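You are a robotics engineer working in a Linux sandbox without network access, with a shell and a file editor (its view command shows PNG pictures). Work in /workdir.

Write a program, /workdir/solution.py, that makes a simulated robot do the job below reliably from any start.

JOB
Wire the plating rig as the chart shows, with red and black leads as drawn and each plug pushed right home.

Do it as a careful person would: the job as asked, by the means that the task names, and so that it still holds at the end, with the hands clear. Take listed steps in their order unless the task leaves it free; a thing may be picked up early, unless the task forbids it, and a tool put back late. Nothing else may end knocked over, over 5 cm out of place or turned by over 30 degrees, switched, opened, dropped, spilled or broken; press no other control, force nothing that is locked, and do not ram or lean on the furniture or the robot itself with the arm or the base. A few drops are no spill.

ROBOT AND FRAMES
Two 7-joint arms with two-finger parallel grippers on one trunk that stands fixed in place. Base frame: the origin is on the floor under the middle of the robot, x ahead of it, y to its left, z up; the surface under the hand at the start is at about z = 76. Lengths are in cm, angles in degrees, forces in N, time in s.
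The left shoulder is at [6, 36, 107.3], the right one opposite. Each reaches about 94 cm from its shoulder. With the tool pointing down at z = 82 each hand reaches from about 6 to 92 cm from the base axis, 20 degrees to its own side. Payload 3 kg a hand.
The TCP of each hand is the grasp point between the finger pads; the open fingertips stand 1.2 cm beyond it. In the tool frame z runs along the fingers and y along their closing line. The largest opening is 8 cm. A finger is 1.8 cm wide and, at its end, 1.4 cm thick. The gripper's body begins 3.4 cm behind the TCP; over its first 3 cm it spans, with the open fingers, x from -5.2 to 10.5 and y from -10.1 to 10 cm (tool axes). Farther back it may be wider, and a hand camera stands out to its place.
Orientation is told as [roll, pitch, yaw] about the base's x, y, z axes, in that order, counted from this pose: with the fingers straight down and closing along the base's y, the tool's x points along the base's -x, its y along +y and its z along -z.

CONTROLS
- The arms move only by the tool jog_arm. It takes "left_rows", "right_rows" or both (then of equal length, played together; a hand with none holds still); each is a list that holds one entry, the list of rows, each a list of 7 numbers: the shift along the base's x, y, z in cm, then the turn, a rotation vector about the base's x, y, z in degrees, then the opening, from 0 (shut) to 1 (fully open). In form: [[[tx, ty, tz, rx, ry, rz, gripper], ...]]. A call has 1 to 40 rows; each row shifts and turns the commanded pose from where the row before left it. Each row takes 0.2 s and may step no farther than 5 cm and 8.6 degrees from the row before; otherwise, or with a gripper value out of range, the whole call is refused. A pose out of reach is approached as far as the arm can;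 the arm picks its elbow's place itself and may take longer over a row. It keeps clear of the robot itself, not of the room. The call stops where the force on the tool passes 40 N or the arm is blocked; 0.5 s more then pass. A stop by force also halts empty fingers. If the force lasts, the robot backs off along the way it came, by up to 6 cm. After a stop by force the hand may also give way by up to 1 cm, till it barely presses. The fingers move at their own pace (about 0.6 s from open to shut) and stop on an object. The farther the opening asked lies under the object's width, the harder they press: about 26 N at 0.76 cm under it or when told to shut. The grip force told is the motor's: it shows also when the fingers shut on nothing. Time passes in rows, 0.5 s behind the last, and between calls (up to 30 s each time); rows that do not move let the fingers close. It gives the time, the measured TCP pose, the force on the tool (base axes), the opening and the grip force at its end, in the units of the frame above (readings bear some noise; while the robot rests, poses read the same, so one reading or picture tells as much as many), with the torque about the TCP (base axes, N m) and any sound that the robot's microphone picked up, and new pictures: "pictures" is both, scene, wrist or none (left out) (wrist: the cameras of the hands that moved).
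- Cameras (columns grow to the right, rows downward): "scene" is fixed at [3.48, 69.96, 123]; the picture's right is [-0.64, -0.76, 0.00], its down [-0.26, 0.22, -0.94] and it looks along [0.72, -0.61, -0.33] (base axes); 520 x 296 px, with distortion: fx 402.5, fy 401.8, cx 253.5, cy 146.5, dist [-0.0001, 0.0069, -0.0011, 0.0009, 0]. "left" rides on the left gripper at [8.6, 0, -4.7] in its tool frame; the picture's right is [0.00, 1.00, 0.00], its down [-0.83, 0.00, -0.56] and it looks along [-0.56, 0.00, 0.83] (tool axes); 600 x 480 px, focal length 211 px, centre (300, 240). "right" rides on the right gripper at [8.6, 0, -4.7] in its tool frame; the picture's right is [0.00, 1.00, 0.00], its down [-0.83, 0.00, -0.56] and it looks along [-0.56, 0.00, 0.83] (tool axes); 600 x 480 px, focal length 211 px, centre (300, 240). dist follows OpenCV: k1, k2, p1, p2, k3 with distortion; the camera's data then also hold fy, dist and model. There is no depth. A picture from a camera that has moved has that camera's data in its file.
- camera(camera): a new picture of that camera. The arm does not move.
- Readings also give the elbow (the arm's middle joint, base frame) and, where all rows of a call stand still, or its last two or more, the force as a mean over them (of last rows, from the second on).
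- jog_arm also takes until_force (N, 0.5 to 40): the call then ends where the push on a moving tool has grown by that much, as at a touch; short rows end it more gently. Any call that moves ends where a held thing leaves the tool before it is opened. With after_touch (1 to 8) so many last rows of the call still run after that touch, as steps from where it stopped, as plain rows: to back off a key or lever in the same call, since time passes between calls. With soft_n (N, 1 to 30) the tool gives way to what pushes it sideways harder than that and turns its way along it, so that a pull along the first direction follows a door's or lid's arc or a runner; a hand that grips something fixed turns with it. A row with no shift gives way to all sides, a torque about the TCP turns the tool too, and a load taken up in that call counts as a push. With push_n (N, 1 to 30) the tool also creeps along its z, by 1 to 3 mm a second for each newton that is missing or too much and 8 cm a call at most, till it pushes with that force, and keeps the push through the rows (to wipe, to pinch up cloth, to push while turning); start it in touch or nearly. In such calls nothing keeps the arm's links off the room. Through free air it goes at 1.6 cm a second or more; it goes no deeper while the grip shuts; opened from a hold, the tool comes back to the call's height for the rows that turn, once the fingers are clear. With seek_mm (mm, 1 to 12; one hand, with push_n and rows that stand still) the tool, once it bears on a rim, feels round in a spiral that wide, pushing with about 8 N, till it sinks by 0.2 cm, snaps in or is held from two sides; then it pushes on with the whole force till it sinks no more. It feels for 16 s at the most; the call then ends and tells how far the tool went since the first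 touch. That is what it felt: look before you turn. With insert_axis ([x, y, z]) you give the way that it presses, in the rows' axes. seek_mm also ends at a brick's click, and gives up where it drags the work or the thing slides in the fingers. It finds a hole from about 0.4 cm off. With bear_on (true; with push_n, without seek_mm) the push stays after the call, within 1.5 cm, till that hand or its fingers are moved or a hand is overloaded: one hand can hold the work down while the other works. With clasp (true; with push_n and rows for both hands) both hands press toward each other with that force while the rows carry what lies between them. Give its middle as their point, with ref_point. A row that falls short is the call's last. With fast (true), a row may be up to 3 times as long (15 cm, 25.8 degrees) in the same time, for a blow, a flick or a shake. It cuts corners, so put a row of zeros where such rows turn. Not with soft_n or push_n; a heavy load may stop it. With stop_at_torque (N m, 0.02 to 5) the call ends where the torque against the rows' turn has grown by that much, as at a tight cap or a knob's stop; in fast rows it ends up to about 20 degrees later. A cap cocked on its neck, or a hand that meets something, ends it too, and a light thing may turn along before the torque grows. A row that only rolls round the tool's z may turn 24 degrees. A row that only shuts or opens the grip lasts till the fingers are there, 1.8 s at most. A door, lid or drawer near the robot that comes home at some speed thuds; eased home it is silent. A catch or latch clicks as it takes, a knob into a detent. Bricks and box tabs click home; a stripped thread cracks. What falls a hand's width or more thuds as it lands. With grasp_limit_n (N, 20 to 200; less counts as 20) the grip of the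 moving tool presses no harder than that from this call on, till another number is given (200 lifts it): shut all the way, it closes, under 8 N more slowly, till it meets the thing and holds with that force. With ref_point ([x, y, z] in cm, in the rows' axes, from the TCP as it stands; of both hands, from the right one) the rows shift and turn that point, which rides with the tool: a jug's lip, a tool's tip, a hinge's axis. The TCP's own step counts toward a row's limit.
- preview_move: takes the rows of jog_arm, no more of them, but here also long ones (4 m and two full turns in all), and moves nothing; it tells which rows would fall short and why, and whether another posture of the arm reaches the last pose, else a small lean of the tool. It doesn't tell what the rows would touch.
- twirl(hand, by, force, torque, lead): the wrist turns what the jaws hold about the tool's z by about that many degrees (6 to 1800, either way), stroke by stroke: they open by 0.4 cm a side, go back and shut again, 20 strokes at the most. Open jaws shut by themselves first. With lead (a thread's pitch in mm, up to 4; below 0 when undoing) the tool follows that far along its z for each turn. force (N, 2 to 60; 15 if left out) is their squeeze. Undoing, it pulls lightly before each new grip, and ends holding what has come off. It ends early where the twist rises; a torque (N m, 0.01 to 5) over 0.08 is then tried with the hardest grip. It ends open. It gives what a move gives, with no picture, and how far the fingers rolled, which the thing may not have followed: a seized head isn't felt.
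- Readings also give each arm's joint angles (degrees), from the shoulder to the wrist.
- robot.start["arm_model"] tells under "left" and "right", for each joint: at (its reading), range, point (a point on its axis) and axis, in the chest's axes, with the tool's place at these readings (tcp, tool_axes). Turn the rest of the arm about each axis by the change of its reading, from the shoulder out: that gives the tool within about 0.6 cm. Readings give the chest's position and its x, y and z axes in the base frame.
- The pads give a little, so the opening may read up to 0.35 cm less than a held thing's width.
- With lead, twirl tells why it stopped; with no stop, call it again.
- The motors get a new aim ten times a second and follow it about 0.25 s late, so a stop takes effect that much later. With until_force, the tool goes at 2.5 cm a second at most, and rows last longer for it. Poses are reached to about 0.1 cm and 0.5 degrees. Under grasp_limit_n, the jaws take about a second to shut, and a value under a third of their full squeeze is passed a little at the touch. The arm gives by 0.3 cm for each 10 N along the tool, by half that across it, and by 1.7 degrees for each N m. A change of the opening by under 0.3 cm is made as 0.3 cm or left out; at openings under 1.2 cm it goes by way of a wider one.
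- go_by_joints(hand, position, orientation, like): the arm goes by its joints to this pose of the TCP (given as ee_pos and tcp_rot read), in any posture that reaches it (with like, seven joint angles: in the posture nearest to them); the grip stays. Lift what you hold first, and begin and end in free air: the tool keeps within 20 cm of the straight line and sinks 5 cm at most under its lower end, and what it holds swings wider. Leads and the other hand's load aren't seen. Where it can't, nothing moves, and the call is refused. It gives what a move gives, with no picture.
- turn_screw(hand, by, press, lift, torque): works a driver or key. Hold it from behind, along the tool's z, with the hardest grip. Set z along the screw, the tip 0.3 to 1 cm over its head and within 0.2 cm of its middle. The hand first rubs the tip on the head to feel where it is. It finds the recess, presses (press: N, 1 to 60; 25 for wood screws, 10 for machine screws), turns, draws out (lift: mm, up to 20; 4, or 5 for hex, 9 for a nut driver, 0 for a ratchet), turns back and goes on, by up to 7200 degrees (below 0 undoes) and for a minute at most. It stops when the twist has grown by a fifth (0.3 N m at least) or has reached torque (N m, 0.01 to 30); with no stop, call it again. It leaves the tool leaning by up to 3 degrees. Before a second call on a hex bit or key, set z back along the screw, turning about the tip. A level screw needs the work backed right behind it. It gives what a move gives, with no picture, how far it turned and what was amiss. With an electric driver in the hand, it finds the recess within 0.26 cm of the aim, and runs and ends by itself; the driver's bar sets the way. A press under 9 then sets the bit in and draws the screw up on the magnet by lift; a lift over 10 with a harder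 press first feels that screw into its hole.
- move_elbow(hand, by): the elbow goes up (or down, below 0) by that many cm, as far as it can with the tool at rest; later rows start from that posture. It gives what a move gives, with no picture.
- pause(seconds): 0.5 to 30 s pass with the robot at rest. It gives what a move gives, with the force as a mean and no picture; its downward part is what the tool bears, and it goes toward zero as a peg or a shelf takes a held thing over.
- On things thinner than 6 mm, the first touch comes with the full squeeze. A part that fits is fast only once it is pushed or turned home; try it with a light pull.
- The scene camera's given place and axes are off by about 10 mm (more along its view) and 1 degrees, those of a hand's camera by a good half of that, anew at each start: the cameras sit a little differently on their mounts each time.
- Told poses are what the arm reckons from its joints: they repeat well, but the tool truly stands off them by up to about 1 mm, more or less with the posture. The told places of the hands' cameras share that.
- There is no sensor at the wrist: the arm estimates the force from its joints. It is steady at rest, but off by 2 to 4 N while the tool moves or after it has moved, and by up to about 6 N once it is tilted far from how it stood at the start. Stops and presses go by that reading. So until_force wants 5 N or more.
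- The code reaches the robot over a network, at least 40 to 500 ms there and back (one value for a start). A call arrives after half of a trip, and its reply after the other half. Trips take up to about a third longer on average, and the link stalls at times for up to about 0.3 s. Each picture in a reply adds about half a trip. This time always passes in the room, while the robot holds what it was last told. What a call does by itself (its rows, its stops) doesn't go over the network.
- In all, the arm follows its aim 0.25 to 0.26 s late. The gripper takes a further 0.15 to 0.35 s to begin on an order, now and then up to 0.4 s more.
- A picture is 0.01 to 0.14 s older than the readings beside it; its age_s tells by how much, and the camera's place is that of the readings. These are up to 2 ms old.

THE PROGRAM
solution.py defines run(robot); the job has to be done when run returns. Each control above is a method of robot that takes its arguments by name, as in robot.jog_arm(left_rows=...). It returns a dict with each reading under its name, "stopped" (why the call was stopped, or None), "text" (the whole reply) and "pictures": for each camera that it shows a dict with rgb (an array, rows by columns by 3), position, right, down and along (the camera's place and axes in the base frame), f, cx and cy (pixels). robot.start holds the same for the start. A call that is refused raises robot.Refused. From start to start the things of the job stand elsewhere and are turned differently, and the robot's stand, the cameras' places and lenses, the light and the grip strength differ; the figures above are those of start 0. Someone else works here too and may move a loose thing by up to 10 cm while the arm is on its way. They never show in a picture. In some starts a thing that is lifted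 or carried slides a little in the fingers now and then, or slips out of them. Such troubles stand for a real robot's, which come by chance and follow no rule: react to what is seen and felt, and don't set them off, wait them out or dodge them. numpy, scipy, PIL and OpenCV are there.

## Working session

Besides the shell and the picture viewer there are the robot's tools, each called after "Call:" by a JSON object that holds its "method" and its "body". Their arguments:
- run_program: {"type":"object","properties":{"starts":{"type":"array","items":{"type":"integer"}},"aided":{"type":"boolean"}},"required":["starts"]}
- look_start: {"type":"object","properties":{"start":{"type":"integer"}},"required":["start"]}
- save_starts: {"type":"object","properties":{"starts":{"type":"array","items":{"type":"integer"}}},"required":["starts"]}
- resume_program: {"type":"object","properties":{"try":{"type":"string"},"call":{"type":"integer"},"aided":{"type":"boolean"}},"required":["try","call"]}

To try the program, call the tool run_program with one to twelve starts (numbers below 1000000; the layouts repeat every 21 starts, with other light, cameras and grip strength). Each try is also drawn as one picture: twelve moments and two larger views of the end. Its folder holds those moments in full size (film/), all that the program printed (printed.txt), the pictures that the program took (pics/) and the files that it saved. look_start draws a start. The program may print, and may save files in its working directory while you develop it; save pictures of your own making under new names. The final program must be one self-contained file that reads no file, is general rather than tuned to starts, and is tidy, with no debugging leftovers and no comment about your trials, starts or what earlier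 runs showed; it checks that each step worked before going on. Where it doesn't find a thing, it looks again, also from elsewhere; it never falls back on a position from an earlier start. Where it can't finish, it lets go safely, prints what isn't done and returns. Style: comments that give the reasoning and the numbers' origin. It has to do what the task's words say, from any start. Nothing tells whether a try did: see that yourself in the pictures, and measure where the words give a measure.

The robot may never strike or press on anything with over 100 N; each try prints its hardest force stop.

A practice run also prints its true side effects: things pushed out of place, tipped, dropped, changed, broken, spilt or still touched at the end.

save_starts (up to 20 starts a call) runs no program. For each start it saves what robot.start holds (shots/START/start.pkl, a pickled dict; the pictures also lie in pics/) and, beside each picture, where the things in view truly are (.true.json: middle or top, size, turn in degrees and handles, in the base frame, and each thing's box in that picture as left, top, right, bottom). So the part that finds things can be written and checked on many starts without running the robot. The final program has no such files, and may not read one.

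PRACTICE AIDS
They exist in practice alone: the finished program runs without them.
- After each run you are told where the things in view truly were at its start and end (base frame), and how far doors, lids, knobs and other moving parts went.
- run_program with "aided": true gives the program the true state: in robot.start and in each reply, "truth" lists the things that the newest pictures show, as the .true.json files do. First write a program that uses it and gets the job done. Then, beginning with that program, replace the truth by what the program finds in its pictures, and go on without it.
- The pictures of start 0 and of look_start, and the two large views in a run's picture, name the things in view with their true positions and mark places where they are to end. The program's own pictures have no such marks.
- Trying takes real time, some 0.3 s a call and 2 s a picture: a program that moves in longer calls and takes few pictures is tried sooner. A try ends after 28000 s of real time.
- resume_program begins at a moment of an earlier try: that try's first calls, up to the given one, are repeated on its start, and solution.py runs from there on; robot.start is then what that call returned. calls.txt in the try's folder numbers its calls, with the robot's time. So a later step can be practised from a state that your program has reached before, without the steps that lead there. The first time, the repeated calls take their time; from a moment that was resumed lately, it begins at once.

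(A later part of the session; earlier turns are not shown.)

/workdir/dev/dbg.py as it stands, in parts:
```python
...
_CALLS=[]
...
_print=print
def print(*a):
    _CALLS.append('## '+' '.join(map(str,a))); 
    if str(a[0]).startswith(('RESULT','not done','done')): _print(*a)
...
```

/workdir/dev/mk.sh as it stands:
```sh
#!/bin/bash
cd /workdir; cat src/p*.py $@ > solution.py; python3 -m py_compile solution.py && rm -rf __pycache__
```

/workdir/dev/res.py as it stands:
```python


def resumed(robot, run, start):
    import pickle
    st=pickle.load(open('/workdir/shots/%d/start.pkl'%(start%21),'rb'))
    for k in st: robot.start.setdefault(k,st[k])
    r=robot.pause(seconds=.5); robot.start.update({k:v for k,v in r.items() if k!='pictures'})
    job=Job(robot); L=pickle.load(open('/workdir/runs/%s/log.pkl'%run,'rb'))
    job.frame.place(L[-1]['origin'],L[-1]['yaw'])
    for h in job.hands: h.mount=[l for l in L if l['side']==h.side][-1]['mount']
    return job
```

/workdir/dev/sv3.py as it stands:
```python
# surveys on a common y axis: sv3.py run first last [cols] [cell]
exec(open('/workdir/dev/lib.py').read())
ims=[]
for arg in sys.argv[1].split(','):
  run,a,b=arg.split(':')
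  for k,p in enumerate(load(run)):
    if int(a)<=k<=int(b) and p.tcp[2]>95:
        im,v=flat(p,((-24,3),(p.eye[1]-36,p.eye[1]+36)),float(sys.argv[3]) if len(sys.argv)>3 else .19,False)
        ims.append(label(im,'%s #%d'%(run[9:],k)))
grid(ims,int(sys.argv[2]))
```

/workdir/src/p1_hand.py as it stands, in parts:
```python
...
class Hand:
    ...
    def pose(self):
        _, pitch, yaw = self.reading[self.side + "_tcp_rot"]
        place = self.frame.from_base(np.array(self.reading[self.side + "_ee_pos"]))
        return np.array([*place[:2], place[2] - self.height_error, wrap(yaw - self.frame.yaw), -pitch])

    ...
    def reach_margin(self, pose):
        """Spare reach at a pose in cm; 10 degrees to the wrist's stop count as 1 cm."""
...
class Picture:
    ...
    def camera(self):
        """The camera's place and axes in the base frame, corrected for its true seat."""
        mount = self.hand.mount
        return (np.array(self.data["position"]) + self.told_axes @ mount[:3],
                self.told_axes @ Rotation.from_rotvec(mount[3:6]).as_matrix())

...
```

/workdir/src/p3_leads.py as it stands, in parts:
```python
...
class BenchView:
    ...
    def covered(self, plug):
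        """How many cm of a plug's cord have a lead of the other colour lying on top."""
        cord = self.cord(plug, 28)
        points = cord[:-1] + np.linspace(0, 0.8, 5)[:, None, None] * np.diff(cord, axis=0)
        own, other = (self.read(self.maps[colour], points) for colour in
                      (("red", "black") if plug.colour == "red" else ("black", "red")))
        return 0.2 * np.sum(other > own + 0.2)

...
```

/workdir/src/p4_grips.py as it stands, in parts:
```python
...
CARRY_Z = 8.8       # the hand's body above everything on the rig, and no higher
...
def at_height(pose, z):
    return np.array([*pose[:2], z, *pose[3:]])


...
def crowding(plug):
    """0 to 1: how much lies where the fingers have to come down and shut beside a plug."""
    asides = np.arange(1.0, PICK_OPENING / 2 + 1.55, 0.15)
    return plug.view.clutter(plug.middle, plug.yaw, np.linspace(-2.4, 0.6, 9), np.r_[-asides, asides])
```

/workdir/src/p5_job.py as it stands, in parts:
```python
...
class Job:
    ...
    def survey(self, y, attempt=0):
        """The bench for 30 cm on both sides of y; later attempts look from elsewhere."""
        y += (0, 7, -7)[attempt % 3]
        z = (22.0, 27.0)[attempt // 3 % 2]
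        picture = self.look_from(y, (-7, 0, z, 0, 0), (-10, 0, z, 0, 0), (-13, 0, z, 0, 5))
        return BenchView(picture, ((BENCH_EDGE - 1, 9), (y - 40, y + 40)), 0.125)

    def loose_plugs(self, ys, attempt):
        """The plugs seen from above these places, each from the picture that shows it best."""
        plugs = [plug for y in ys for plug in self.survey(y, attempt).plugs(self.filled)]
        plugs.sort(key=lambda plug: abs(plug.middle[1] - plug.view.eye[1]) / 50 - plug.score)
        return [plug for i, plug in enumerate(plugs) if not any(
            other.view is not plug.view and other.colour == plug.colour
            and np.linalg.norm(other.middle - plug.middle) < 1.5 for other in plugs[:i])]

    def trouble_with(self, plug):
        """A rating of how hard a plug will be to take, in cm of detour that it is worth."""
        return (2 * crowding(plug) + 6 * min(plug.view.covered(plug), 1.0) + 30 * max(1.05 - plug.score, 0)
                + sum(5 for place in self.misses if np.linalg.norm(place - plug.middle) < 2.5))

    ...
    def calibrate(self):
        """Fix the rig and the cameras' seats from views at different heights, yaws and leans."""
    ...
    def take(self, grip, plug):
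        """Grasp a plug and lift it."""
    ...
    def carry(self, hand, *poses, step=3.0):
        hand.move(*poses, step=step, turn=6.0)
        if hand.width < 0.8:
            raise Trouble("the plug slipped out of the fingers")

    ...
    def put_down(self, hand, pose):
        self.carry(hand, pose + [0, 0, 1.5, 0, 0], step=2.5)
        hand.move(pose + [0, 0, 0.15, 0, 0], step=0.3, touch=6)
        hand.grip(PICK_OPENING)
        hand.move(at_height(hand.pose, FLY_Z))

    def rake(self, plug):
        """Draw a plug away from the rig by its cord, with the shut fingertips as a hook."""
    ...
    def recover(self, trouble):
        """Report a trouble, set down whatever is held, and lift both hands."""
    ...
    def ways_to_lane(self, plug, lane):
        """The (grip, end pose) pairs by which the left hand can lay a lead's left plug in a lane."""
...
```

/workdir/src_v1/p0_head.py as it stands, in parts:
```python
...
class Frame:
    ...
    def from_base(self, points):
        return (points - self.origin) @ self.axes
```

```bash
cd /workdir; grep -E '^##' runs/010_start0/trace.txt | cut -c1-260 | head -40; ls runs/010_start0/pics | head -50 | tr '\n' ' '; grep -n -E '^## laying' runs/016_start0/trace.txt; cat dev/callno.py
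```

```text
## rig at [78.99  3.04 75.99], yaw 0.02; 59 sightings, 0.10 px [np.float64(0.09), np.float64(0.03)]
## heads: red plug at (-10.2, 14.4) 88 s1.52 c0.11 o0.0, red plug at (-2.4, 15.4) 76 s1.41 c0.16 o0.0, red plug at (-15.9, 14.1) 88 s1.39 c0.00 o0.0, black plug at (-6.1, 23.7) 86 s1.52 c0.00 o2.4, black plug at (-10.5, 25.1) 86 s1.53 c0.00 o0.0
## laying the red plug at (-15.9, 14.1) in the lane at (-16.0, 84.0) False 0.0 [-16.   82.9   1.3  90.    0. ]
## top [-13.   12.3  42.   89.8  -0. ]
## top [('red', [-13.0, 13.7, 41.4]), ('red', [-11.8, 5.1, 6.0])]
## hang0 [('red', [-10.1, 43.3, 41.3]), ('red', [-13.0, 28.8, 7.0])]
## hang1 [('red', [-10.1, 43.3, 41.3]), ('red', [-7.0, 43.0, 6.2])]
## laid [('red', [-21.9, 83.1, -75.3]), ('red', [-19.6, 77.7, -75.3])]
## heads: red plug at (-2.4, 15.5) 74 s1.46 c0.46 o0.0, red plug at (-10.2, 14.5) 88 s1.42 c0.14 o0.0, black plug at (-10.6, 24.9) 86 s1.54 c0.00 o0.0, black plug at (-6.2, 23.7) 86 s1.50 c0.00 o2.6
## raking the black plug at (-10.6, 24.9)
## heads: red plug at (-10.4, 14.4) 88 s1.48 c1.00 o0.0, red plug at (-2.4, 15.6) 74 s1.48 c0.48 o0.0, black plug at (-6.2, 23.7) 86 s1.51 c0.00 o2.8, black plug at (-12.0, 25.2) 88 s1.44 c0.00 o0.0
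## laying the black plug at (-12.0, 25.2) in the lane at (-12.0, 80.0) True 0.0 [-12.   79.7   1.3 -90.    0. ]
## top [-12.5   3.4  42.  -91.7   0.1]
## top [('red', [-21.9, 83.1, -75.3]), ('red', [-19.6, 77.7, -75.3]), ('bla', [-12.5, 3.8, 41.3]), ('bla', [-12.5, 0.2, 5.8])]
## hang0 [('red', [-21.9, 83.1, -75.3]), ('red', [-19.6, 77.7, -75.3]), ('bla', [-10.0, 42.3, 41.4]), ('bla', [-10.4, 35.2, 5.7])]
## hang1 [('red', [-21.9, 83.1, -75.3]), ('red', [-19.6, 77.7, -75.3]), ('bla', [-10.0, 42.3, 41.4]), ('bla', [-9.9, 33.7, 5.8])]
## laid [('red', [-21.9, 83.1, -75.3]), ('red', [-19.6, 77.7, -75.3]), ('bla', [-12.1, 80.0, 0.7]), ('bla', [-13.5, 39.7, 0.7])]
## heads: red plug at (-10.4, 14.4) 88 s1.57 c0.00 o0.0, red plug at (-2.4, 15.4) 76 s1.48 c0.50 o0.0, black plug at (-6.2, 23.7) 86 s1.51 c0.00 o2.8
## raking the red plug at (-10.4, 14.4)
## heads: red plug at (-2.4, 15.5) 76 s1.49 c0.11 o0.0, red plug at (-15.0, 14.4) 100 s1.45 c0.00 o0.0, black plug at (-6.2, 23.7) 86 s1.48 c0.00 o2.0
## laying the red plug at (-15.0, 14.4) in the lane at (-8.0, 76.0) True 0.0 [ -8.   75.7   1.3 -90.    0. ]
## top [-13.   -7.2  42.  -81.7   0.1]
## top [('red', [-21.9, 83.1, -75.3]), ('red', [-19.6, 77.7, -75.3]), ('bla', [-12.1, 80.0, 0.7]), ('bla', [-13.5, 39.7, 0.7]), ('red', [-13.1, -6.6, 41.5]), ('red', [-11.4, -12.4, 5.9])]
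## hang0 [('red', [-21.9, 83.1, -75.3]), ('red', [-19.6, 77.7, -75.3]), ('bla', [-12.1, 80.0, 0.7]), ('bla', [-13.5, 39.7, 0.7]), ('red', [-10.0, 42.7, 41.5]), ('red', [-10.7, 33.7, 5.9])]
## hang1 [('red', [-21.9, 83.1, -75.3]), ('red', [-19.6, 77.7, -75.3]), ('bla', [-12.1, 80.0, 0.7]), ('bla', [-13.5, 39.7, 0.7]), ('red', [-10.0, 42.6, 41.5]), ('red', [-9.6, 35.6, 5.8])]
## laid [('red', [-21.9, 83.1, -75.3]), ('red', [-19.6, 77.7, -75.3]), ('bla', [-12.1, 80.0, 0.7]), ('bla', [-13.5, 39.7, 0.7]), ('red', [-30.0, 61.3, -75.3]), ('red', [-23.8, 76.9, -75.3])]
## heads: red plug at (-2.4, 15.5) 74 s1.43 c0.15 o0.0, black plug at (-6.2, 23.7) 86 s1.53 c0.00 o2.4
## raking the red plug at (-2.4, 15.5)
## heads: red plug at (-9.0, 15.7) 68 s1.53 c0.73 o0.0, black plug at (-6.5, 22.9) 64 s1.34 c0.00 o1.8
## raking the red plug at (-9.0, 15.7)
## heads: red plug at (-12.2, 16.3) 80 s1.48 c0.45 o0.0, black plug at (-10.8, 23.2) 70 s1.45 c0.00 o2.4
## laying the red plug at (-12.2, 16.3) in the lane at (-4.0, 72.0) False 22.0 [-4.  70.9  1.6 90.  22. ]
## top [-11.8   0.6  42.   80.4  22.1]
## top [('red', [-21.9, 83.1, -75.3]), ('red', [-19.6, 77.7, -75.3]), ('bla', [-12.1, 80.0, 0.7]), ('bla', [-13.5, 39.7, 0.7]), ('red', [-30.0, 61.3, -75.3]), ('red', [-23.8, 76.9, -75.3]), ('bla', [-11.8, 5.0, 33.1]), ('bla', [-11.8, -4.0, 10.9]), ('red', [-1
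## hang0 [('red', [-21.9, 83.1, -75.3]), ('red', [-19.6, 77.7, -75.3]), ('bla', [-12.1, 80.0, 0.7]), ('bla', [-13.5, 39.7, 0.7]), ('red', [-30.0, 61.3, -75.3]), ('red', [-23.8, 76.9, -75.3]), ('bla', [-10.8, 45.7, 32.8]), ('bla', [-10.9, 40.5, 10.5]), ('red', 
## hang1 [('red', [-21.9, 83.1, -75.3]), ('red', [-19.6, 77.7, -75.3]), ('bla', [-12.1, 80.0, 0.7]), ('bla', [-13.5, 39.7, 0.7]), ('red', [-30.0, 61.3, -75.3]), ('red', [-23.8, 76.9, -75.3]), ('bla', [-10.6, 45.9, 32.8]), ('bla', [-10.0, 39.0, 10.5]), ('red', 
## laid [('red', [-21.9, 83.1, -75.3]), ('red', [-19.6, 77.7, -75.3]), ('bla', [-12.1, 80.0, 0.7]), ('bla', [-13.5, 39.7, 0.7]), ('red', [-30.0, 61.3, -75.3]), ('red', [-23.8, 76.9, -75.3]), ('bla', [-2.4, 79.4, 0.7]), ('bla', [-3.3, 43.4, 0.7]), ('red', [-3.2
## heads: 
000_left.json 000_left.png 000_right.json 000_right.png 000_scene.json 000_scene.png 004_right.json 004_right.png 006_right.json 006_right.png 009_right.json 009_right.png 011_right.json 011_right.png 015_left.json 015_left.png 018_left.json 018_left.png 020_left.json 020_left.png 023_left.json 023_left.png 037_left.json 037_left.png 039_left.json 039_left.png 042_left.json 042_left.png 052_scene.json 052_scene.png 054_scene.json 054_scene.png 055_scene.json 055_scene.png 063_scene.json 063_scene.png 065_left.json 065_left.png 068_left.json 068_left.png 076_left.json 076_left.png 079_left.json 079_left.png 082_left.json 082_left.png 090_scene.json 090_scene.png 092_scene.json 092_scene.png 33:## laying the red plug at (-15.9, 14.1) in the lane at (-16.5, 84.0) False 0.0 [-16.5  83.7   1.7  90.    0. ]
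62:## laying the black plug at (-10.8, 25.1) in the lane at (-13.0, 81.0) False 0.0 [-13.   80.7   1.7  90.    0. ]
102:## laying the red plug at (-12.1, 14.4) in the lane at (-9.5, 78.0) False 0.0 [-9.5 77.7  1.7 90.   0. ]
142:## laying the red plug at (-11.1, 16.2) in the lane at (-6.0, 75.0) False 0.0 [-6.  74.7  1.7 90.   0. ]
import sys
n=0
for l in open('/workdir/runs/%s/trace.txt'%sys.argv[1]):
    if not l.startswith('##'): n+=1
    elif sys.argv[2] in l: print(n,l.strip()[:100])
```

```bash
cd /workdir; cat > dev/e8.py <<'E'

TRAIL_Z=35.0
def _show(job,tag,col):
    r=job.robot.camera(camera='scene'); _CALLS.append('scene')
    T=[np.round(job.frame.from_base(np.array(t['centre'])),1).tolist() for t in r['truth'] if t['name'].endswith('plug')]
    print(tag,[t for t in T if t[2]>.9])
def run(robot):
    job=Job(robot); job.calibrate(); self=job
    lanes=[(-15.0, 84.0), (-11.5, 81.0), (-8.0, 78.0), (-4.5, 75.0)]
    for _ in range(12):
        try:
            heads = [plug for plug in self.loose_plugs([45, 14], 0) if 0 < plug.yaw < 180 and plug.middle[1] < 60]
            print("heads:", ", ".join(f"{p.colour[0]}({p.middle[0]:.1f},{p.middle[1]:.1f}) {p.yaw:.0f} s{p.score:.2f} c{crowding(p):.2f} o{p.view.covered(p):.1f}" for p in heads))
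            if len(heads)<=1 or not lanes: break
            plug = min(heads, key=lambda plug: plug.middle[0] + self.trouble_with(plug) + (0 if self.ways_to_lane(plug, lanes[0]) else 3))
            ways = self.ways_to_lane(plug, lanes[0])
            if not ways:
                print("raking the", plug); self.rake(plug); continue
            grip, end = max(ways, key=lambda way: round(way[1][1] / 3)); hand=self.left
            print("laying the", plug, "in the lane at", lanes[0], grip.backwards, grip.lean, np.round(end, 1))
            cord=plug.view.cord(plug,30)
            self.take(grip, plug)
            top=np.array([np.clip(cord[-1][0],-14,-6),cord[-1][1]+12,TRAIL_Z,*end[3:]])
            while hand.reach_margin(top)<1: top[1]+=1
            mid=(top+hand.pose)/2; mid[2]=25; mid[1]=.3*top[1]+.7*hand.pose[1]
            self.carry(hand,mid,top,step=2.5); _show(job,'top',0)
            far=np.array([lanes[0][0],end[1]-24,TRAIL_Z,*end[3:]])
            self.carry(hand,np.array([max(far[0],-13),35,TRAIL_Z,*end[3:]]),step=2.0); _show(job,'mid',0)
            self.carry(hand,far,step=2.0); _show(job,'far',0)
            self.carry(hand,at_height(end,24)-[0,11,0,0,0],at_height(end,CARRY_Z)-[0,2,0,0,0],step=2.0)
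            self.put_down(hand,end); lanes.pop(0)
        except Trouble as t: self.recover(t)
    self.survey(62)
E
dev/mk.sh dev/e8.py dev/dbg.py
```

```text
(no output)
```

Call:
{"method": "run_program", "body": {"starts": [0,6,10], "aided": true}}

```text
start 0: the program ran to its end; ended at 322 s after 156 calls; force stops 0; side effects: none; picture: runs/017_start0/film.png
truly, at the start (base frame, cm): red lead middle [62.9, -3.1, 76.3]; red plug middle [63.1, 17.1, 76.6], turned 179.0 degrees; red plug middle [62.8, -23.3, 76.6], turned 0.0 degrees; black lead middle [67.1, 8.1, 76.3]; black plug middle [68.5, 28.3, 76.6], turned 168.0 degrees; black plug middle [65.8, -12.1, 76.6], turned 4.0 degrees; red lead middle [67.9, -2.6, 76.3]; red plug middle [68.8, 17.5, 76.6], turned 177.0 degrees; red plug middle [67.3, -22.8, 76.6], turned -2.0 degrees; black lead middle [72.6, 6.7, 76.3]; black plug middle [72.9, 26.9, 76.6], turned -2.0 degrees; black plug middle [72.3, -13.4, 76.6], turned 178.0 degrees; red lead middle [71.9, -0.9, 76.6]; red plug middle [76.6, 18.7, 76.6], turned 165.0 degrees; red plug middle [70.5, -20.9, 76.6], turned 3.0 degrees
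truly, at the end (base frame, cm): red lead middle [64.3, 67.1, 76.3]; red plug middle [63.9, 87.3, 76.7], turned -178.0 degrees; red plug middle [65.2, 47.0, 76.7], turned 3.0 degrees; black lead middle [67.7, 64.1, 76.3]; black plug middle [67.5, 84.3, 76.7], turned -43.0 degrees; black plug middle [68.1, 43.9, 76.7], turned 172.0 degrees; red lead middle [71.4, 61.2, 76.5]; red plug middle [70.8, 81.4, 76.6], turned -1.0 degrees; red plug middle [71.9, 41.0, 76.7], turned -177.0 degrees; black lead middle [68.7, 6.8, 76.3]; black plug middle [70.9, 26.2, 76.6], turned -22.0 degrees; black plug middle [72.5, -12.8, 76.7], turned -167.0 degrees; red lead middle [68.6, 57.3, 76.8]; red plug middle [75.1, 76.1, 76.7], turned 179.0 degrees; red plug middle [59.0, 39.6, 76.6], turned -26.0 degrees; steel blank middle [92.0, 68.0, 76.5], turned -90.0 degrees
troubles 0 rakes 4 relays 0 snaps 0 thuds 0 repush 0

start 6: the program ran to its end; ended at 220 s after 129 calls; force stops 0; side effects: none; picture: runs/017_start6/film.png
truly, at the start (base frame, cm): red lead middle [63.1, -7.7, 76.3]; red plug middle [63.1, 12.5, 76.6], turned 180.0 degrees; red plug middle [63.2, -27.9, 76.6], turned 1.0 degrees; black lead middle [64.9, 3.8, 76.3]; black plug middle [64.1, 24.0, 76.6], turned 175.0 degrees; black plug middle [65.7, -16.4, 76.6], turned 11.0 degrees; red lead middle [68.2, -7.0, 76.3]; red plug middle [69.2, 13.2, 76.6], turned 177.0 degrees; red plug middle [67.3, -27.2, 76.6], turned -2.0 degrees; black lead middle [71.6, 3.1, 76.3]; black plug middle [71.0, 23.3, 76.6], turned 2.0 degrees; black plug middle [72.1, -17.1, 76.6], turned -179.0 degrees; red lead middle [73.5, -5.0, 76.3]; red plug middle [74.4, 15.2, 76.6], turned 177.0 degrees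; red plug middle [72.7, -25.2, 76.6], turned -2.0 degrees; wiring chart middle [94.0, 24.3, 89.6], turned -91.0 degrees
truly, at the end (base frame, cm): red lead middle [67.7, 59.0, 76.3]; red plug middle [67.6, 79.2, 76.6], turned 179.0 degrees; red plug middle [67.9, 38.8, 76.7], turned 1.0 degrees; black lead middle [64.4, 62.2, 76.3]; black plug middle [64.0, 82.4, 76.7], turned -4.0 degrees; black plug middle [65.0, 42.0, 76.7], turned -179.0 degrees; red lead middle [74.4, 53.0, 76.3]; red plug middle [74.6, 73.2, 76.7], turned 180.0 degrees; red plug middle [74.1, 32.8, 76.7], turned 74.0 degrees; black lead middle [71.1, 56.1, 76.3]; black plug middle [70.7, 76.3, 76.6], turned -1.0 degrees; black plug middle [71.2, 35.9, 76.7], turned 180.0 degrees; red lead middle [73.5, -5.0, 76.3]; red plug middle [74.4, 15.2, 76.6], turned 177.0 degrees; red plug middle [72.7, -25.2, 76.6], turned -2.0 degrees; steel blank middle [92.0, 63.0, 76.5], turned -90.0 degrees
troubles 0 rakes 1 relays 0 snaps 0 thuds 0 repush 0

start 10: the program ran to its end; ended at 200 s after 120 calls; force stops 0; side effects: none; picture: runs/017_start10/film.png
truly, at the start (base frame, cm): red lead middle [68.8, -9.6, 76.4]; red plug middle [62.8, 9.6, 76.6], turned -164.0 degrees; red plug middle [70.5, -29.4, 76.6], turned -7.0 degrees; black lead middle [65.0, 12.4, 76.5]; black plug middle [66.3, 32.6, 76.6], turned 180.0 degrees; black plug middle [62.3, -7.6, 76.6], turned -14.0 degrees; red lead middle [67.8, 3.7, 76.3]; red plug middle [68.0, 23.8, 76.6], turned 178.0 degrees; red plug middle [64.3, -16.0, 76.6], turned -19.0 degrees; black lead middle [75.4, 6.6, 76.3]; black plug middle [74.3, 26.8, 76.6], turned -174.0 degrees; black plug middle [76.7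, -13.5, 76.6], turned 6.0 degrees; red lead middle [72.2, -2.0, 76.4]; red plug middle [62.8, 15.2, 76.7], turned -131.0 degrees; red plug middle [75.9, -21.6, 76.6], turned 5.0 degrees; plating rig middle [82.8, 3.0, 81.1], turned -90.0 degrees
truly, at the end (base frame, cm): red lead middle [71.6, 61.0, 76.3]; red plug middle [71.6, 81.2, 76.7], turned -178.0 degrees; red plug middle [72.4, 40.8, 76.7], turned 4.0 degrees; black lead middle [66.3, 64.0, 76.5]; black plug middle [67.5, 84.2, 76.7], turned 179.0 degrees; black plug middle [65.0, 43.9, 76.7], turned -5.0 degrees; red lead middle [74.2, 56.0, 76.3]; red plug middle [74.6, 76.2, 76.6], turned -180.0 degrees; red plug middle [73.7, 35.8, 76.7], turned -2.0 degrees; black lead middle [75.4, 6.6, 76.3]; black plug middle [74.3, 26.8, 76.6], turned -174.0 degrees; black plug middle [76.7, -13.5, 76.6], turned 6.0 degrees; red lead middle [64.8, 67.2, 76.4]; red plug middle [63.3, 87.3, 76.7], turned -2.0 degrees; red plug middle [66.2, 47.1, 76.7], turned -178.0 degrees; steel blank middle [92.0, 68.0, 76.5], turned -90.0 degrees
truly, parts that move: caliper jaw slides from 0 (shut) to 130 (open) mm: -0 at the start, -0 to -0 on the way, -0 at the end
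troubles 0 rakes 0 relays 0 snaps 0 thuds 0 repush 0
```

```bash
cd /workdir; for s in 0 6 10; do grep -E '^## (lay|top|mid|far|rak)' runs/017_start$s/trace.txt | cut -c4-200; echo; done; tail -22 runs/017_start0/trace.txt | grep -v '##' | cut -c1-130; ls runs/017_start0/pics/*scene.png | tail -3; python3 - <<'E'
import cv2,glob,numpy as np
f=sorted(glob.glob('/workdir/runs/017_start0/pics/*scene.png'))[-6:]
I=[cv2.imread(x) for x in f]
cv2.imwrite('/workdir/dev/a.png',np.vstack([np.hstack(I[:3]),np.hstack(I[3:])]))
E
```

```text
laying the red plug at (-15.9, 14.1) in the lane at (-15.0, 84.0) False 0.0 [-15.   83.7   1.7  90.    0. ]
top [[-14.0, 13.9, 34.0], [-12.9, 3.5, 2.3]]
mid [[-13.0, 35.5, 33.9], [-13.1, 17.8, 1.9]]
far [[-15.1, 60.3, 33.9], [-14.9, 41.7, 2.0]]
raking the black plug at (-10.6, 25.0)
laying the black plug at (-10.8, 25.1) in the lane at (-11.5, 81.0) False 0.0 [-11.5  80.7   1.7  90.    0. ]
top [[-12.7, 12.9, 33.9], [-12.2, 5.5, 1.9]]
mid [[-11.6, 35.4, 34.0], [-11.7, 18.0, 1.9]]
far [[-11.5, 57.2, 34.0], [-11.7, 40.3, 1.9]]
raking the red plug at (-10.2, 14.6)
laying the red plug at (-12.4, 14.6) in the lane at (-8.0, 78.0) False 0.0 [-8.  77.7  1.7 90.   0. ]
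top [[-12.7, 13.4, 33.9], [-14.1, 8.8, 2.3]]
mid [[-8.1, 35.7, 33.9], [-9.0, 19.2, 1.9]]
far [[-8.0, 54.3, 33.9], [-8.2, 37.6, 1.9]]
raking the red plug at (-2.4, 15.5)
raking the red plug at (-9.1, 15.8)
laying the red plug at (-10.6, 16.1) in the lane at (-4.5, 75.0) False 0.0 [-4.5 72.7  1.7 90.   0. ]
top [[-12.9, 13.0, 34.0], [-16.2, 2.7, 2.4]]
mid [[-4.6, 35.3, 33.9], [-9.9, 19.7, 1.9]]
far [[-4.5, 49.2, 34.0], [-6.6, 32.3, 1.9]]

laying the black plug at (-14.8, 25.6) in the lane at (-15.0, 84.0) False 0.0 [-15.   83.7   1.7  90.    0. ]
top [[-13.4, 18.4, 33.9], [-12.9, 10.6, 1.9]]
mid [[-12.9, 35.5, 33.9], [-13.0, 17.8, 1.9]]
far [[-15.0, 60.2, 34.1], [-14.6, 40.3, 2.2]]
laying the red plug at (-15.9, 14.4) in the lane at (-11.5, 81.0) False 0.0 [-11.5  80.7   1.7  90.    0. ]
top [[-14.0, 18.0, 34.1], [-12.6, 10.6, 2.0]]
mid [[-11.5, 35.4, 34.1], [-12.0, 18.0, 2.0]]
far [[-11.5, 57.0, 34.1], [-12.1, 40.3, 1.9]]
raking the black plug at (-8.1, 25.0)
laying the black plug at (-14.0, 24.4) in the lane at (-8.0, 78.0) False 0.0 [-8.  77.7  1.7 90.   0. ]
top [[-9.9, 16.8, 33.9], [-9.5, 6.5, 1.8]]
mid [[-7.9, 35.5, 33.9], [-8.9, 18.6, 1.9]]
far [[-8.0, 54.3, 33.9], [-9.0, 36.1, 1.9]]
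laying the red plug at (-13.2, 15.0) in the lane at (-4.5, 75.0) False 0.0 [-4.5 74.7  1.7 90.   0. ]
top [[-11.3, 17.8, 34.0], [-10.6, 9.9, 1.9]]
mid [[-4.6, 35.5, 34.0], [-8.2, 16.8, 2.1]]
far [[-4.5, 51.2, 34.0], [-5.9, 32.1, 2.0]]

laying the red plug at (-16.2, 12.1) in the lane at (-15.0, 84.0) True 0.0 [-15.   83.7   1.7 -90.    0. ]
top [[-6.0, -0.6, 33.7], [-6.4, -7.8, 1.7]]
mid [[-13.0, 35.5, 33.7], [-10.9, 17.2, 1.8]]
far [[-15.0, 60.2, 33.7], [-14.2, 41.8, 1.8]]
laying the black plug at (-12.6, 29.2) in the lane at (-11.5, 81.0) False 0.0 [-11.5  80.7   1.7  90.    0. ]
top [[-13.9, 13.8, 33.8], [-14.3, 0.6, 1.6]]
mid [[-11.5, 35.5, 33.7], [-17.3, 19.6, 1.7]]
far [[-11.5, 57.1, 33.7], [-13.0, 39.9, 1.7]]
laying the red plug at (-16.4, 6.3) in the lane at (-8.0, 78.0) True 0.0 [ -8.   77.7   1.7 -90.    0. ]
top [[-7.1, -2.7, 33.9], [-6.0, -10.5, 1.7]]
mid [[-8.1, 35.5, 33.9], [-7.7, 19.1, 1.7]]
far [[-8.0, 54.2, 33.8], [-7.7, 36.0, 1.8]]
laying the red plug at (-11.1, 20.6) in the lane at (-4.5, 75.0) False 0.0 [-4.5 72.7  1.7 90.   0. ]
top [[-12.2, 12.6, 33.8], [-10.1, 4.9, 1.9]]
mid [[-4.5, 35.4, 33.7], [-7.5, 19.0, 1.7]]
far [[-4.6, 49.2, 33.9], [-6.2, 33.0, 1.7]]

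left n4 {} -> [-10.71, 15.6, 8.84, 59.18, 0.2] w1.18 F[1.6, 0.9, -1.7] t286.3  ['inhand 0.45 0.12 -1.03']
left n12 {} -> [-12.79, 12.54, 35.06, 90.18, 0.2] w1.18 F[-0.6, 1.9, -0.8] t289.7  ['inhand 0.41 0.09 -1.05']
scene
left n12 {} -> [-4.57, 34.94, 35.0, 90.08, -0.2] w1.18 F[-1.8, -0.2, 0.9] t293.8  ['inhand 0.41 -0.00 -0.99']
scene
left n7 {} -> [-4.43, 48.79, 35.02, 89.98, -0.2] w1.18 F[-0.5, 0.2, 0.6] t296.9  ['inhand 0.46 0.04 -1.11']
scene
left n18 {} -> [-4.6, 70.67, 8.78, 89.88, 0.3] w1.18 F[-0.6, 1.5, 1.1] t302.3  ['inhand 0.38 -0.04 -1.07']
left n3 {} -> [-4.49, 72.67, 3.31, 89.88, -0.1] w1.18 F[-0.3, 0.3, 1.5] t304.1  ['inhand 0.38 -0.03 -1.10']
left n5 {'until_force': 6} -> [-4.5, 72.7, 1.82, 89.88, -0.1] w1.18 F[-1.2, 1.9, 1.8] t306.1  ['inhand 0.45 0.06 -1.01']
left n3 {} -> [-4.48, 72.7, 1.85, 89.88, -0.1] w2.58 F[-1.1, 2.0, 1.4] t308.1  
left n3 {} -> [-4.46, 72.75, 12.42, 89.88, -0.0] w2.58 F[0.2, 2.2, 0.1] t309.7  
left n12 {} -> [-6.98, 45.07, 22.03, -0.02, -0.4] w2.58 F[0.4, 0.5, 1.3] t313.1  
look left #28
left n7 {} -> [-6.96, 13.95, 22.05, 0.08, 0.3] w2.58 F[-1.7, 2.0, 1.9] t316.5  
look left #29
left n11 {} -> [-7.06, 62.02, 22.07, -0.22, 0.2] w2.58 F[-0.4, 1.2, -0.5] t320.7  
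look left #30
runs/017_start0/pics/171_scene.png
runs/017_start0/pics/173_scene.png
runs/017_start0/pics/175_scene.png
```

View /workdir/dev/a.png

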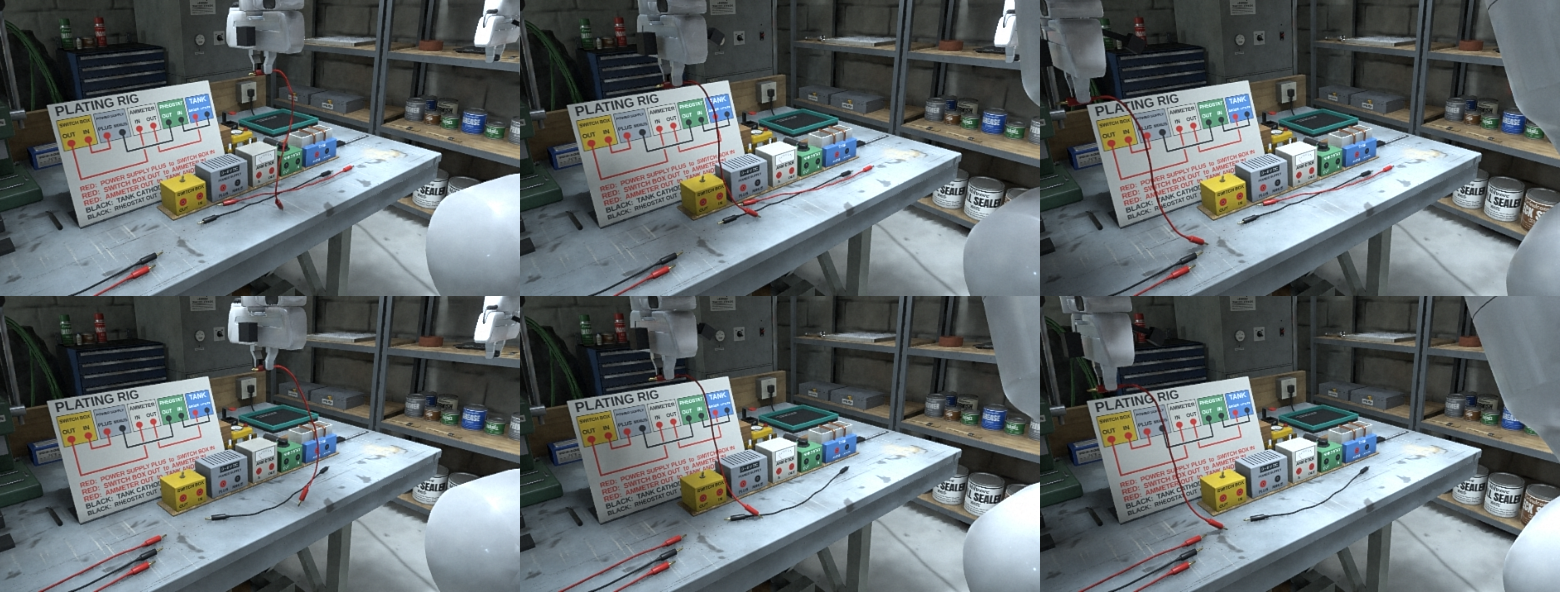

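```bash
cd /workdir; python3 dev/sv3.py 017_start0:28:30,017_start10:18:30,017_start6:20:30 2 .15; ls runs/017_start0/film
```

```text
00_0s.png
01_25s.png
02_49s.png
03_73s.png
04_89s.png
05_114s.png
06_144s.png
07_171s.png
08_207s.png
09_239s.png
10_290s.png
11_322s.png
```

View /workdir/dev/a.png

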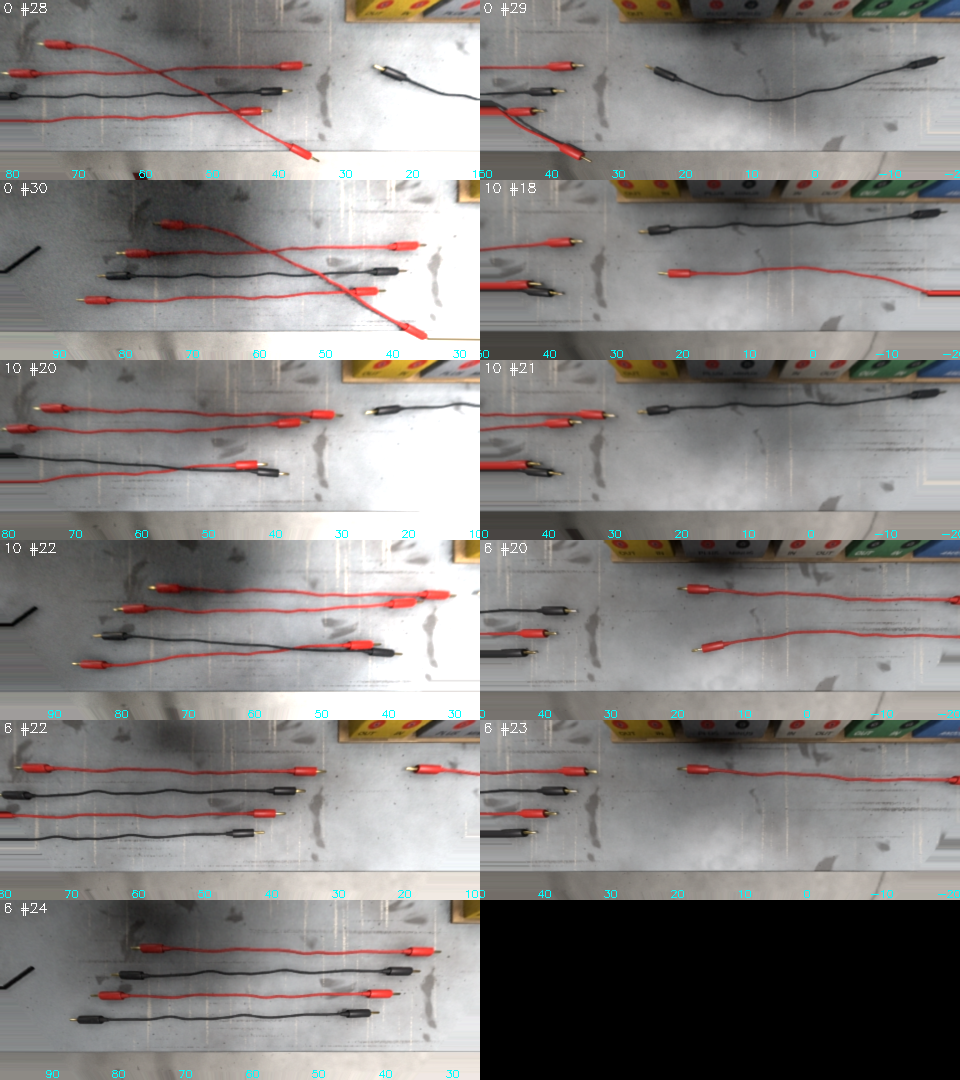

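```bash
cd /workdir; tail -16 runs/017_start0/calls.txt | cut -c1-150; cat > dev/e9.py <<'E'

def _show(job,tag,col=0):
    r=job.robot.camera(camera='scene'); _CALLS.append('scene')
    T=[np.round(job.frame.from_base(np.array(t['centre'])),1).tolist() for t in r['truth'] if t['name'].endswith('plug')]
    _print(tag,[t for t in T if t[1]>28 and (t[2]>.9 or t[1]<50)])
def run(robot):
    job=resumed(robot,'017_start0',0); hand=job.left; hand.opening=0
    _show(job,'s')
    end=np.array([-4.5,72.7,1.7,90,0]); a=hand.pose; b=at_height(end,24)-[0,11,0,0,0]; c=at_height(end,CARRY_Z)-[0,2,0,0,0]
    for p,q in ((a,b),(b,c)):
        for f in (.25,.5,.75,1):
            job.carry(hand,p+(q-p)*f,step=2.0); _show(job,np.round(hand.pose,1))
    job.put_down(hand,end); _show(job,'end')
E
dev/mk.sh dev/res.py dev/e9.py dev/dbg.py
```

```text
141 290.2 s camera
142 293.8 s jog_arm
143 294.3 s camera
144 296.9 s jog_arm
145 297.4 s camera
146 302.3 s jog_arm
147 304.1 s jog_arm
148 306.1 s jog_arm
149 308.1 s jog_arm
150 309.7 s jog_arm
151 313.1 s jog_arm
152 313.5 s camera
153 316.5 s jog_arm
154 317.0 s camera
155 320.7 s jog_arm
156 321.3 s camera
```

Call:
{"method": "resume_program", "body": {"try": "017_start0", "call": 145, "aided": true}}

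```text
start 0: the program ran to its end; ended at 327 s after 23 calls; force stops 0; side effects: none; picture: runs/018_start0/film.png
truly, at the start (base frame, cm): red lead middle [62.9, -3.1, 76.3]; red plug middle [63.1, 17.1, 76.6], turned 179.0 degrees; red plug middle [62.8, -23.3, 76.6], turned 0.0 degrees; black lead middle [67.1, 8.1, 76.3]; black plug middle [68.5, 28.3, 76.6], turned 168.0 degrees; black plug middle [65.8, -12.1, 76.6], turned 4.0 degrees; red lead middle [67.9, -2.6, 76.3]; red plug middle [68.8, 17.5, 76.6], turned 177.0 degrees; red plug middle [67.3, -22.8, 76.6], turned -2.0 degrees; black lead middle [72.6, 6.7, 76.3]; black plug middle [72.9, 26.9, 76.6], turned -2.0 degrees; black plug middle [72.3, -13.4, 76.6], turned 178.0 degrees; red lead middle [71.9, -0.9, 76.6]; red plug middle [76.6, 18.7, 76.6], turned 165.0 degrees; red plug middle [70.5, -20.9, 76.6], turned 3.0 degrees
truly, at the end (base frame, cm): red lead middle [64.3, 67.1, 76.3]; red plug middle [63.9, 87.3, 76.7], turned -178.0 degrees; red plug middle [65.2, 47.0, 76.7], turned 3.0 degrees; black lead middle [67.7, 64.1, 76.3]; black plug middle [67.5, 84.3, 76.7], turned -43.0 degrees; black plug middle [68.1, 43.9, 76.7], turned 172.0 degrees; red lead middle [71.4, 61.2, 76.5]; red plug middle [70.8, 81.4, 76.6], turned -1.0 degrees; red plug middle [72.0, 41.0, 76.7], turned -177.0 degrees; black lead middle [68.7, 6.8, 76.3]; black plug middle [70.9, 26.2, 76.6], turned -22.0 degrees; black plug middle [72.5, -12.8, 76.7], turned -167.0 degrees; red lead middle [73.6, 56.0, 76.5]; red plug middle [74.4, 76.1, 76.6], turned 180.0 degrees; red plug middle [72.4, 35.8, 76.7], turned -7.0 degrees; steel blank middle [92.0, 68.0, 76.5], turned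 -90.0 degrees
s [[-13.8, 43.9, 0.7], [-10.9, 40.8, 0.7], [-7.0, 37.9, 0.7], [-4.5, 49.1, 34.0], [-6.6, 32.3, 1.9]]
[-4.4 52.  32.4 90.  -0.2] [[-13.8, 43.9, 0.7], [-10.9, 40.8, 0.7], [-7.0, 37.9, 0.7], [-4.5, 52.4, 31.1], [-6.6, 32.8, 1.1]]
[-4.5 55.3 29.5 89.9  0.2] [[-13.8, 43.9, 0.7], [-10.9, 40.8, 0.7], [-7.0, 37.9, 0.7], [-4.5, 55.6, 28.3], [-7.0, 31.3, 1.0]]
[-4.5 58.4 26.8 89.9 -0.1] [[-13.8, 43.9, 0.7], [-10.9, 40.8, 0.7], [-7.0, 37.9, 0.7], [-4.6, 58.8, 25.6], [-7.3, 29.9, 1.0]]
[-4.5 61.6 24.  89.8 -0.1] [[-13.8, 43.9, 0.7], [-10.9, 40.8, 0.7], [-7.0, 37.9, 0.7], [-4.6, 62.0, 22.8], [-7.1, 31.6, 0.7]]
[-4.5 64.1 20.2 90.3 -0.1] [[-13.8, 43.9, 0.7], [-10.9, 40.8, 0.7], [-7.0, 37.9, 0.7], [-4.6, 64.4, 19.1], [-7.0, 31.6, 0.7]]
[-4.5 66.2 16.3 89.8  0.2] [[-13.8, 43.9, 0.7], [-10.9, 40.8, 0.7], [-7.0, 37.9, 0.7], [-4.6, 66.6, 15.2], [-7.1, 31.6, 0.7]]
[-4.5 68.4 12.7 90.3 -0.1] [[-13.8, 43.9, 0.7], [-10.9, 40.8, 0.7], [-7.0, 37.9, 0.7], [-4.6, 68.7, 11.5], [-7.1, 31.6, 0.7]]
[-4.6 70.7  8.8 89.8 -0.1] [[-13.8, 43.9, 0.7], [-10.9, 40.8, 0.7], [-7.0, 37.9, 0.7], [-4.6, 71.1, 7.6], [-6.9, 32.0, 0.7]]
end [[-13.8, 43.9, 0.7], [-10.9, 40.8, 0.7], [-7.0, 37.9, 0.7], [-6.6, 32.7, 0.7]]
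troubles 0 rakes 0 relays 0 snaps 0 thuds 0 repush 0
```

```bash
cd /workdir; cat > dev/e9.py <<'E'

def _show(job,tag,col=0):
    r=job.robot.camera(camera='scene'); _CALLS.append('scene')
    T=[np.round(job.frame.from_base(np.array(t['centre'])),1).tolist() for t in r['truth'] if t['name'].endswith('plug')]
    _print(tag,[t for t in T if t[1]>28 and (t[2]>.9 or t[1]<50)])
def run(robot):
    job=resumed(robot,'017_start0',0); hand=job.left; hand.opening=0
    _show(job,'s')
E
dev/mk.sh dev/res.py dev/e9.py dev/dbg.py
```

```text
(no output)
```

Call:
{"method": "resume_program", "body": {"try": "017_start0", "call": 146, "aided": true}}

```text
start 0: the program ran to its end; ended at 305 s after 2 calls; force stops 0; side effects: pl red2 a is still touched; picture: runs/019_start0/film.png
truly, at the start (base frame, cm): red lead middle [62.9, -3.1, 76.3]; red plug middle [63.1, 17.1, 76.6], turned 179.0 degrees; red plug middle [62.8, -23.3, 76.6], turned 0.0 degrees; black lead middle [67.1, 8.1, 76.3]; black plug middle [68.5, 28.3, 76.6], turned 168.0 degrees; black plug middle [65.8, -12.1, 76.6], turned 4.0 degrees; red lead middle [67.9, -2.6, 76.3]; red plug middle [68.8, 17.5, 76.6], turned 177.0 degrees; red plug middle [67.3, -22.8, 76.6], turned -2.0 degrees; black lead middle [72.6, 6.7, 76.3]; black plug middle [72.9, 26.9, 76.6], turned -2.0 degrees; black plug middle [72.3, -13.4, 76.6], turned 178.0 degrees; red lead middle [71.9, -0.9, 76.6]; red plug middle [76.6, 18.7, 76.6], turned 165.0 degrees; red plug middle [70.5, -20.9, 76.6], turned 3.0 degrees
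truly, at the end (base frame, cm): red lead middle [64.3, 67.1, 76.3]; red plug middle [63.9, 87.3, 76.7], turned -178.0 degrees; red plug middle [65.2, 47.0, 76.7], turned 3.0 degrees; black lead middle [67.7, 64.1, 76.3]; black plug middle [67.5, 84.3, 76.7], turned -43.0 degrees; black plug middle [68.1, 43.9, 76.7], turned 172.0 degrees; red lead middle [71.4, 61.2, 76.5]; red plug middle [70.8, 81.4, 76.6], turned -1.0 degrees; red plug middle [72.0, 41.0, 76.7], turned -177.0 degrees; black lead middle [68.7, 6.8, 76.3]; black plug middle [70.9, 26.2, 76.6], turned -22.0 degrees; black plug middle [72.5, -12.8, 76.7], turned -167.0 degrees; red lead middle [68.8, 55.8, 79.3]; red plug middle [74.4, 74.1, 83.7], turned -180.0 degrees; red plug middle [59.2, 38.5, 76.6], turned -35.0 degrees; steel blank middle [92.0, 68.0, 76.5], turned -90.0 degrees
s [[-13.8, 43.9, 0.7], [-10.9, 40.8, 0.7], [-7.0, 37.9, 0.7], [-4.6, 71.0, 7.7], [-19.8, 35.5, 0.6]]
troubles 0 rakes 0 relays 0 snaps 0 thuds 0 repush 0
```

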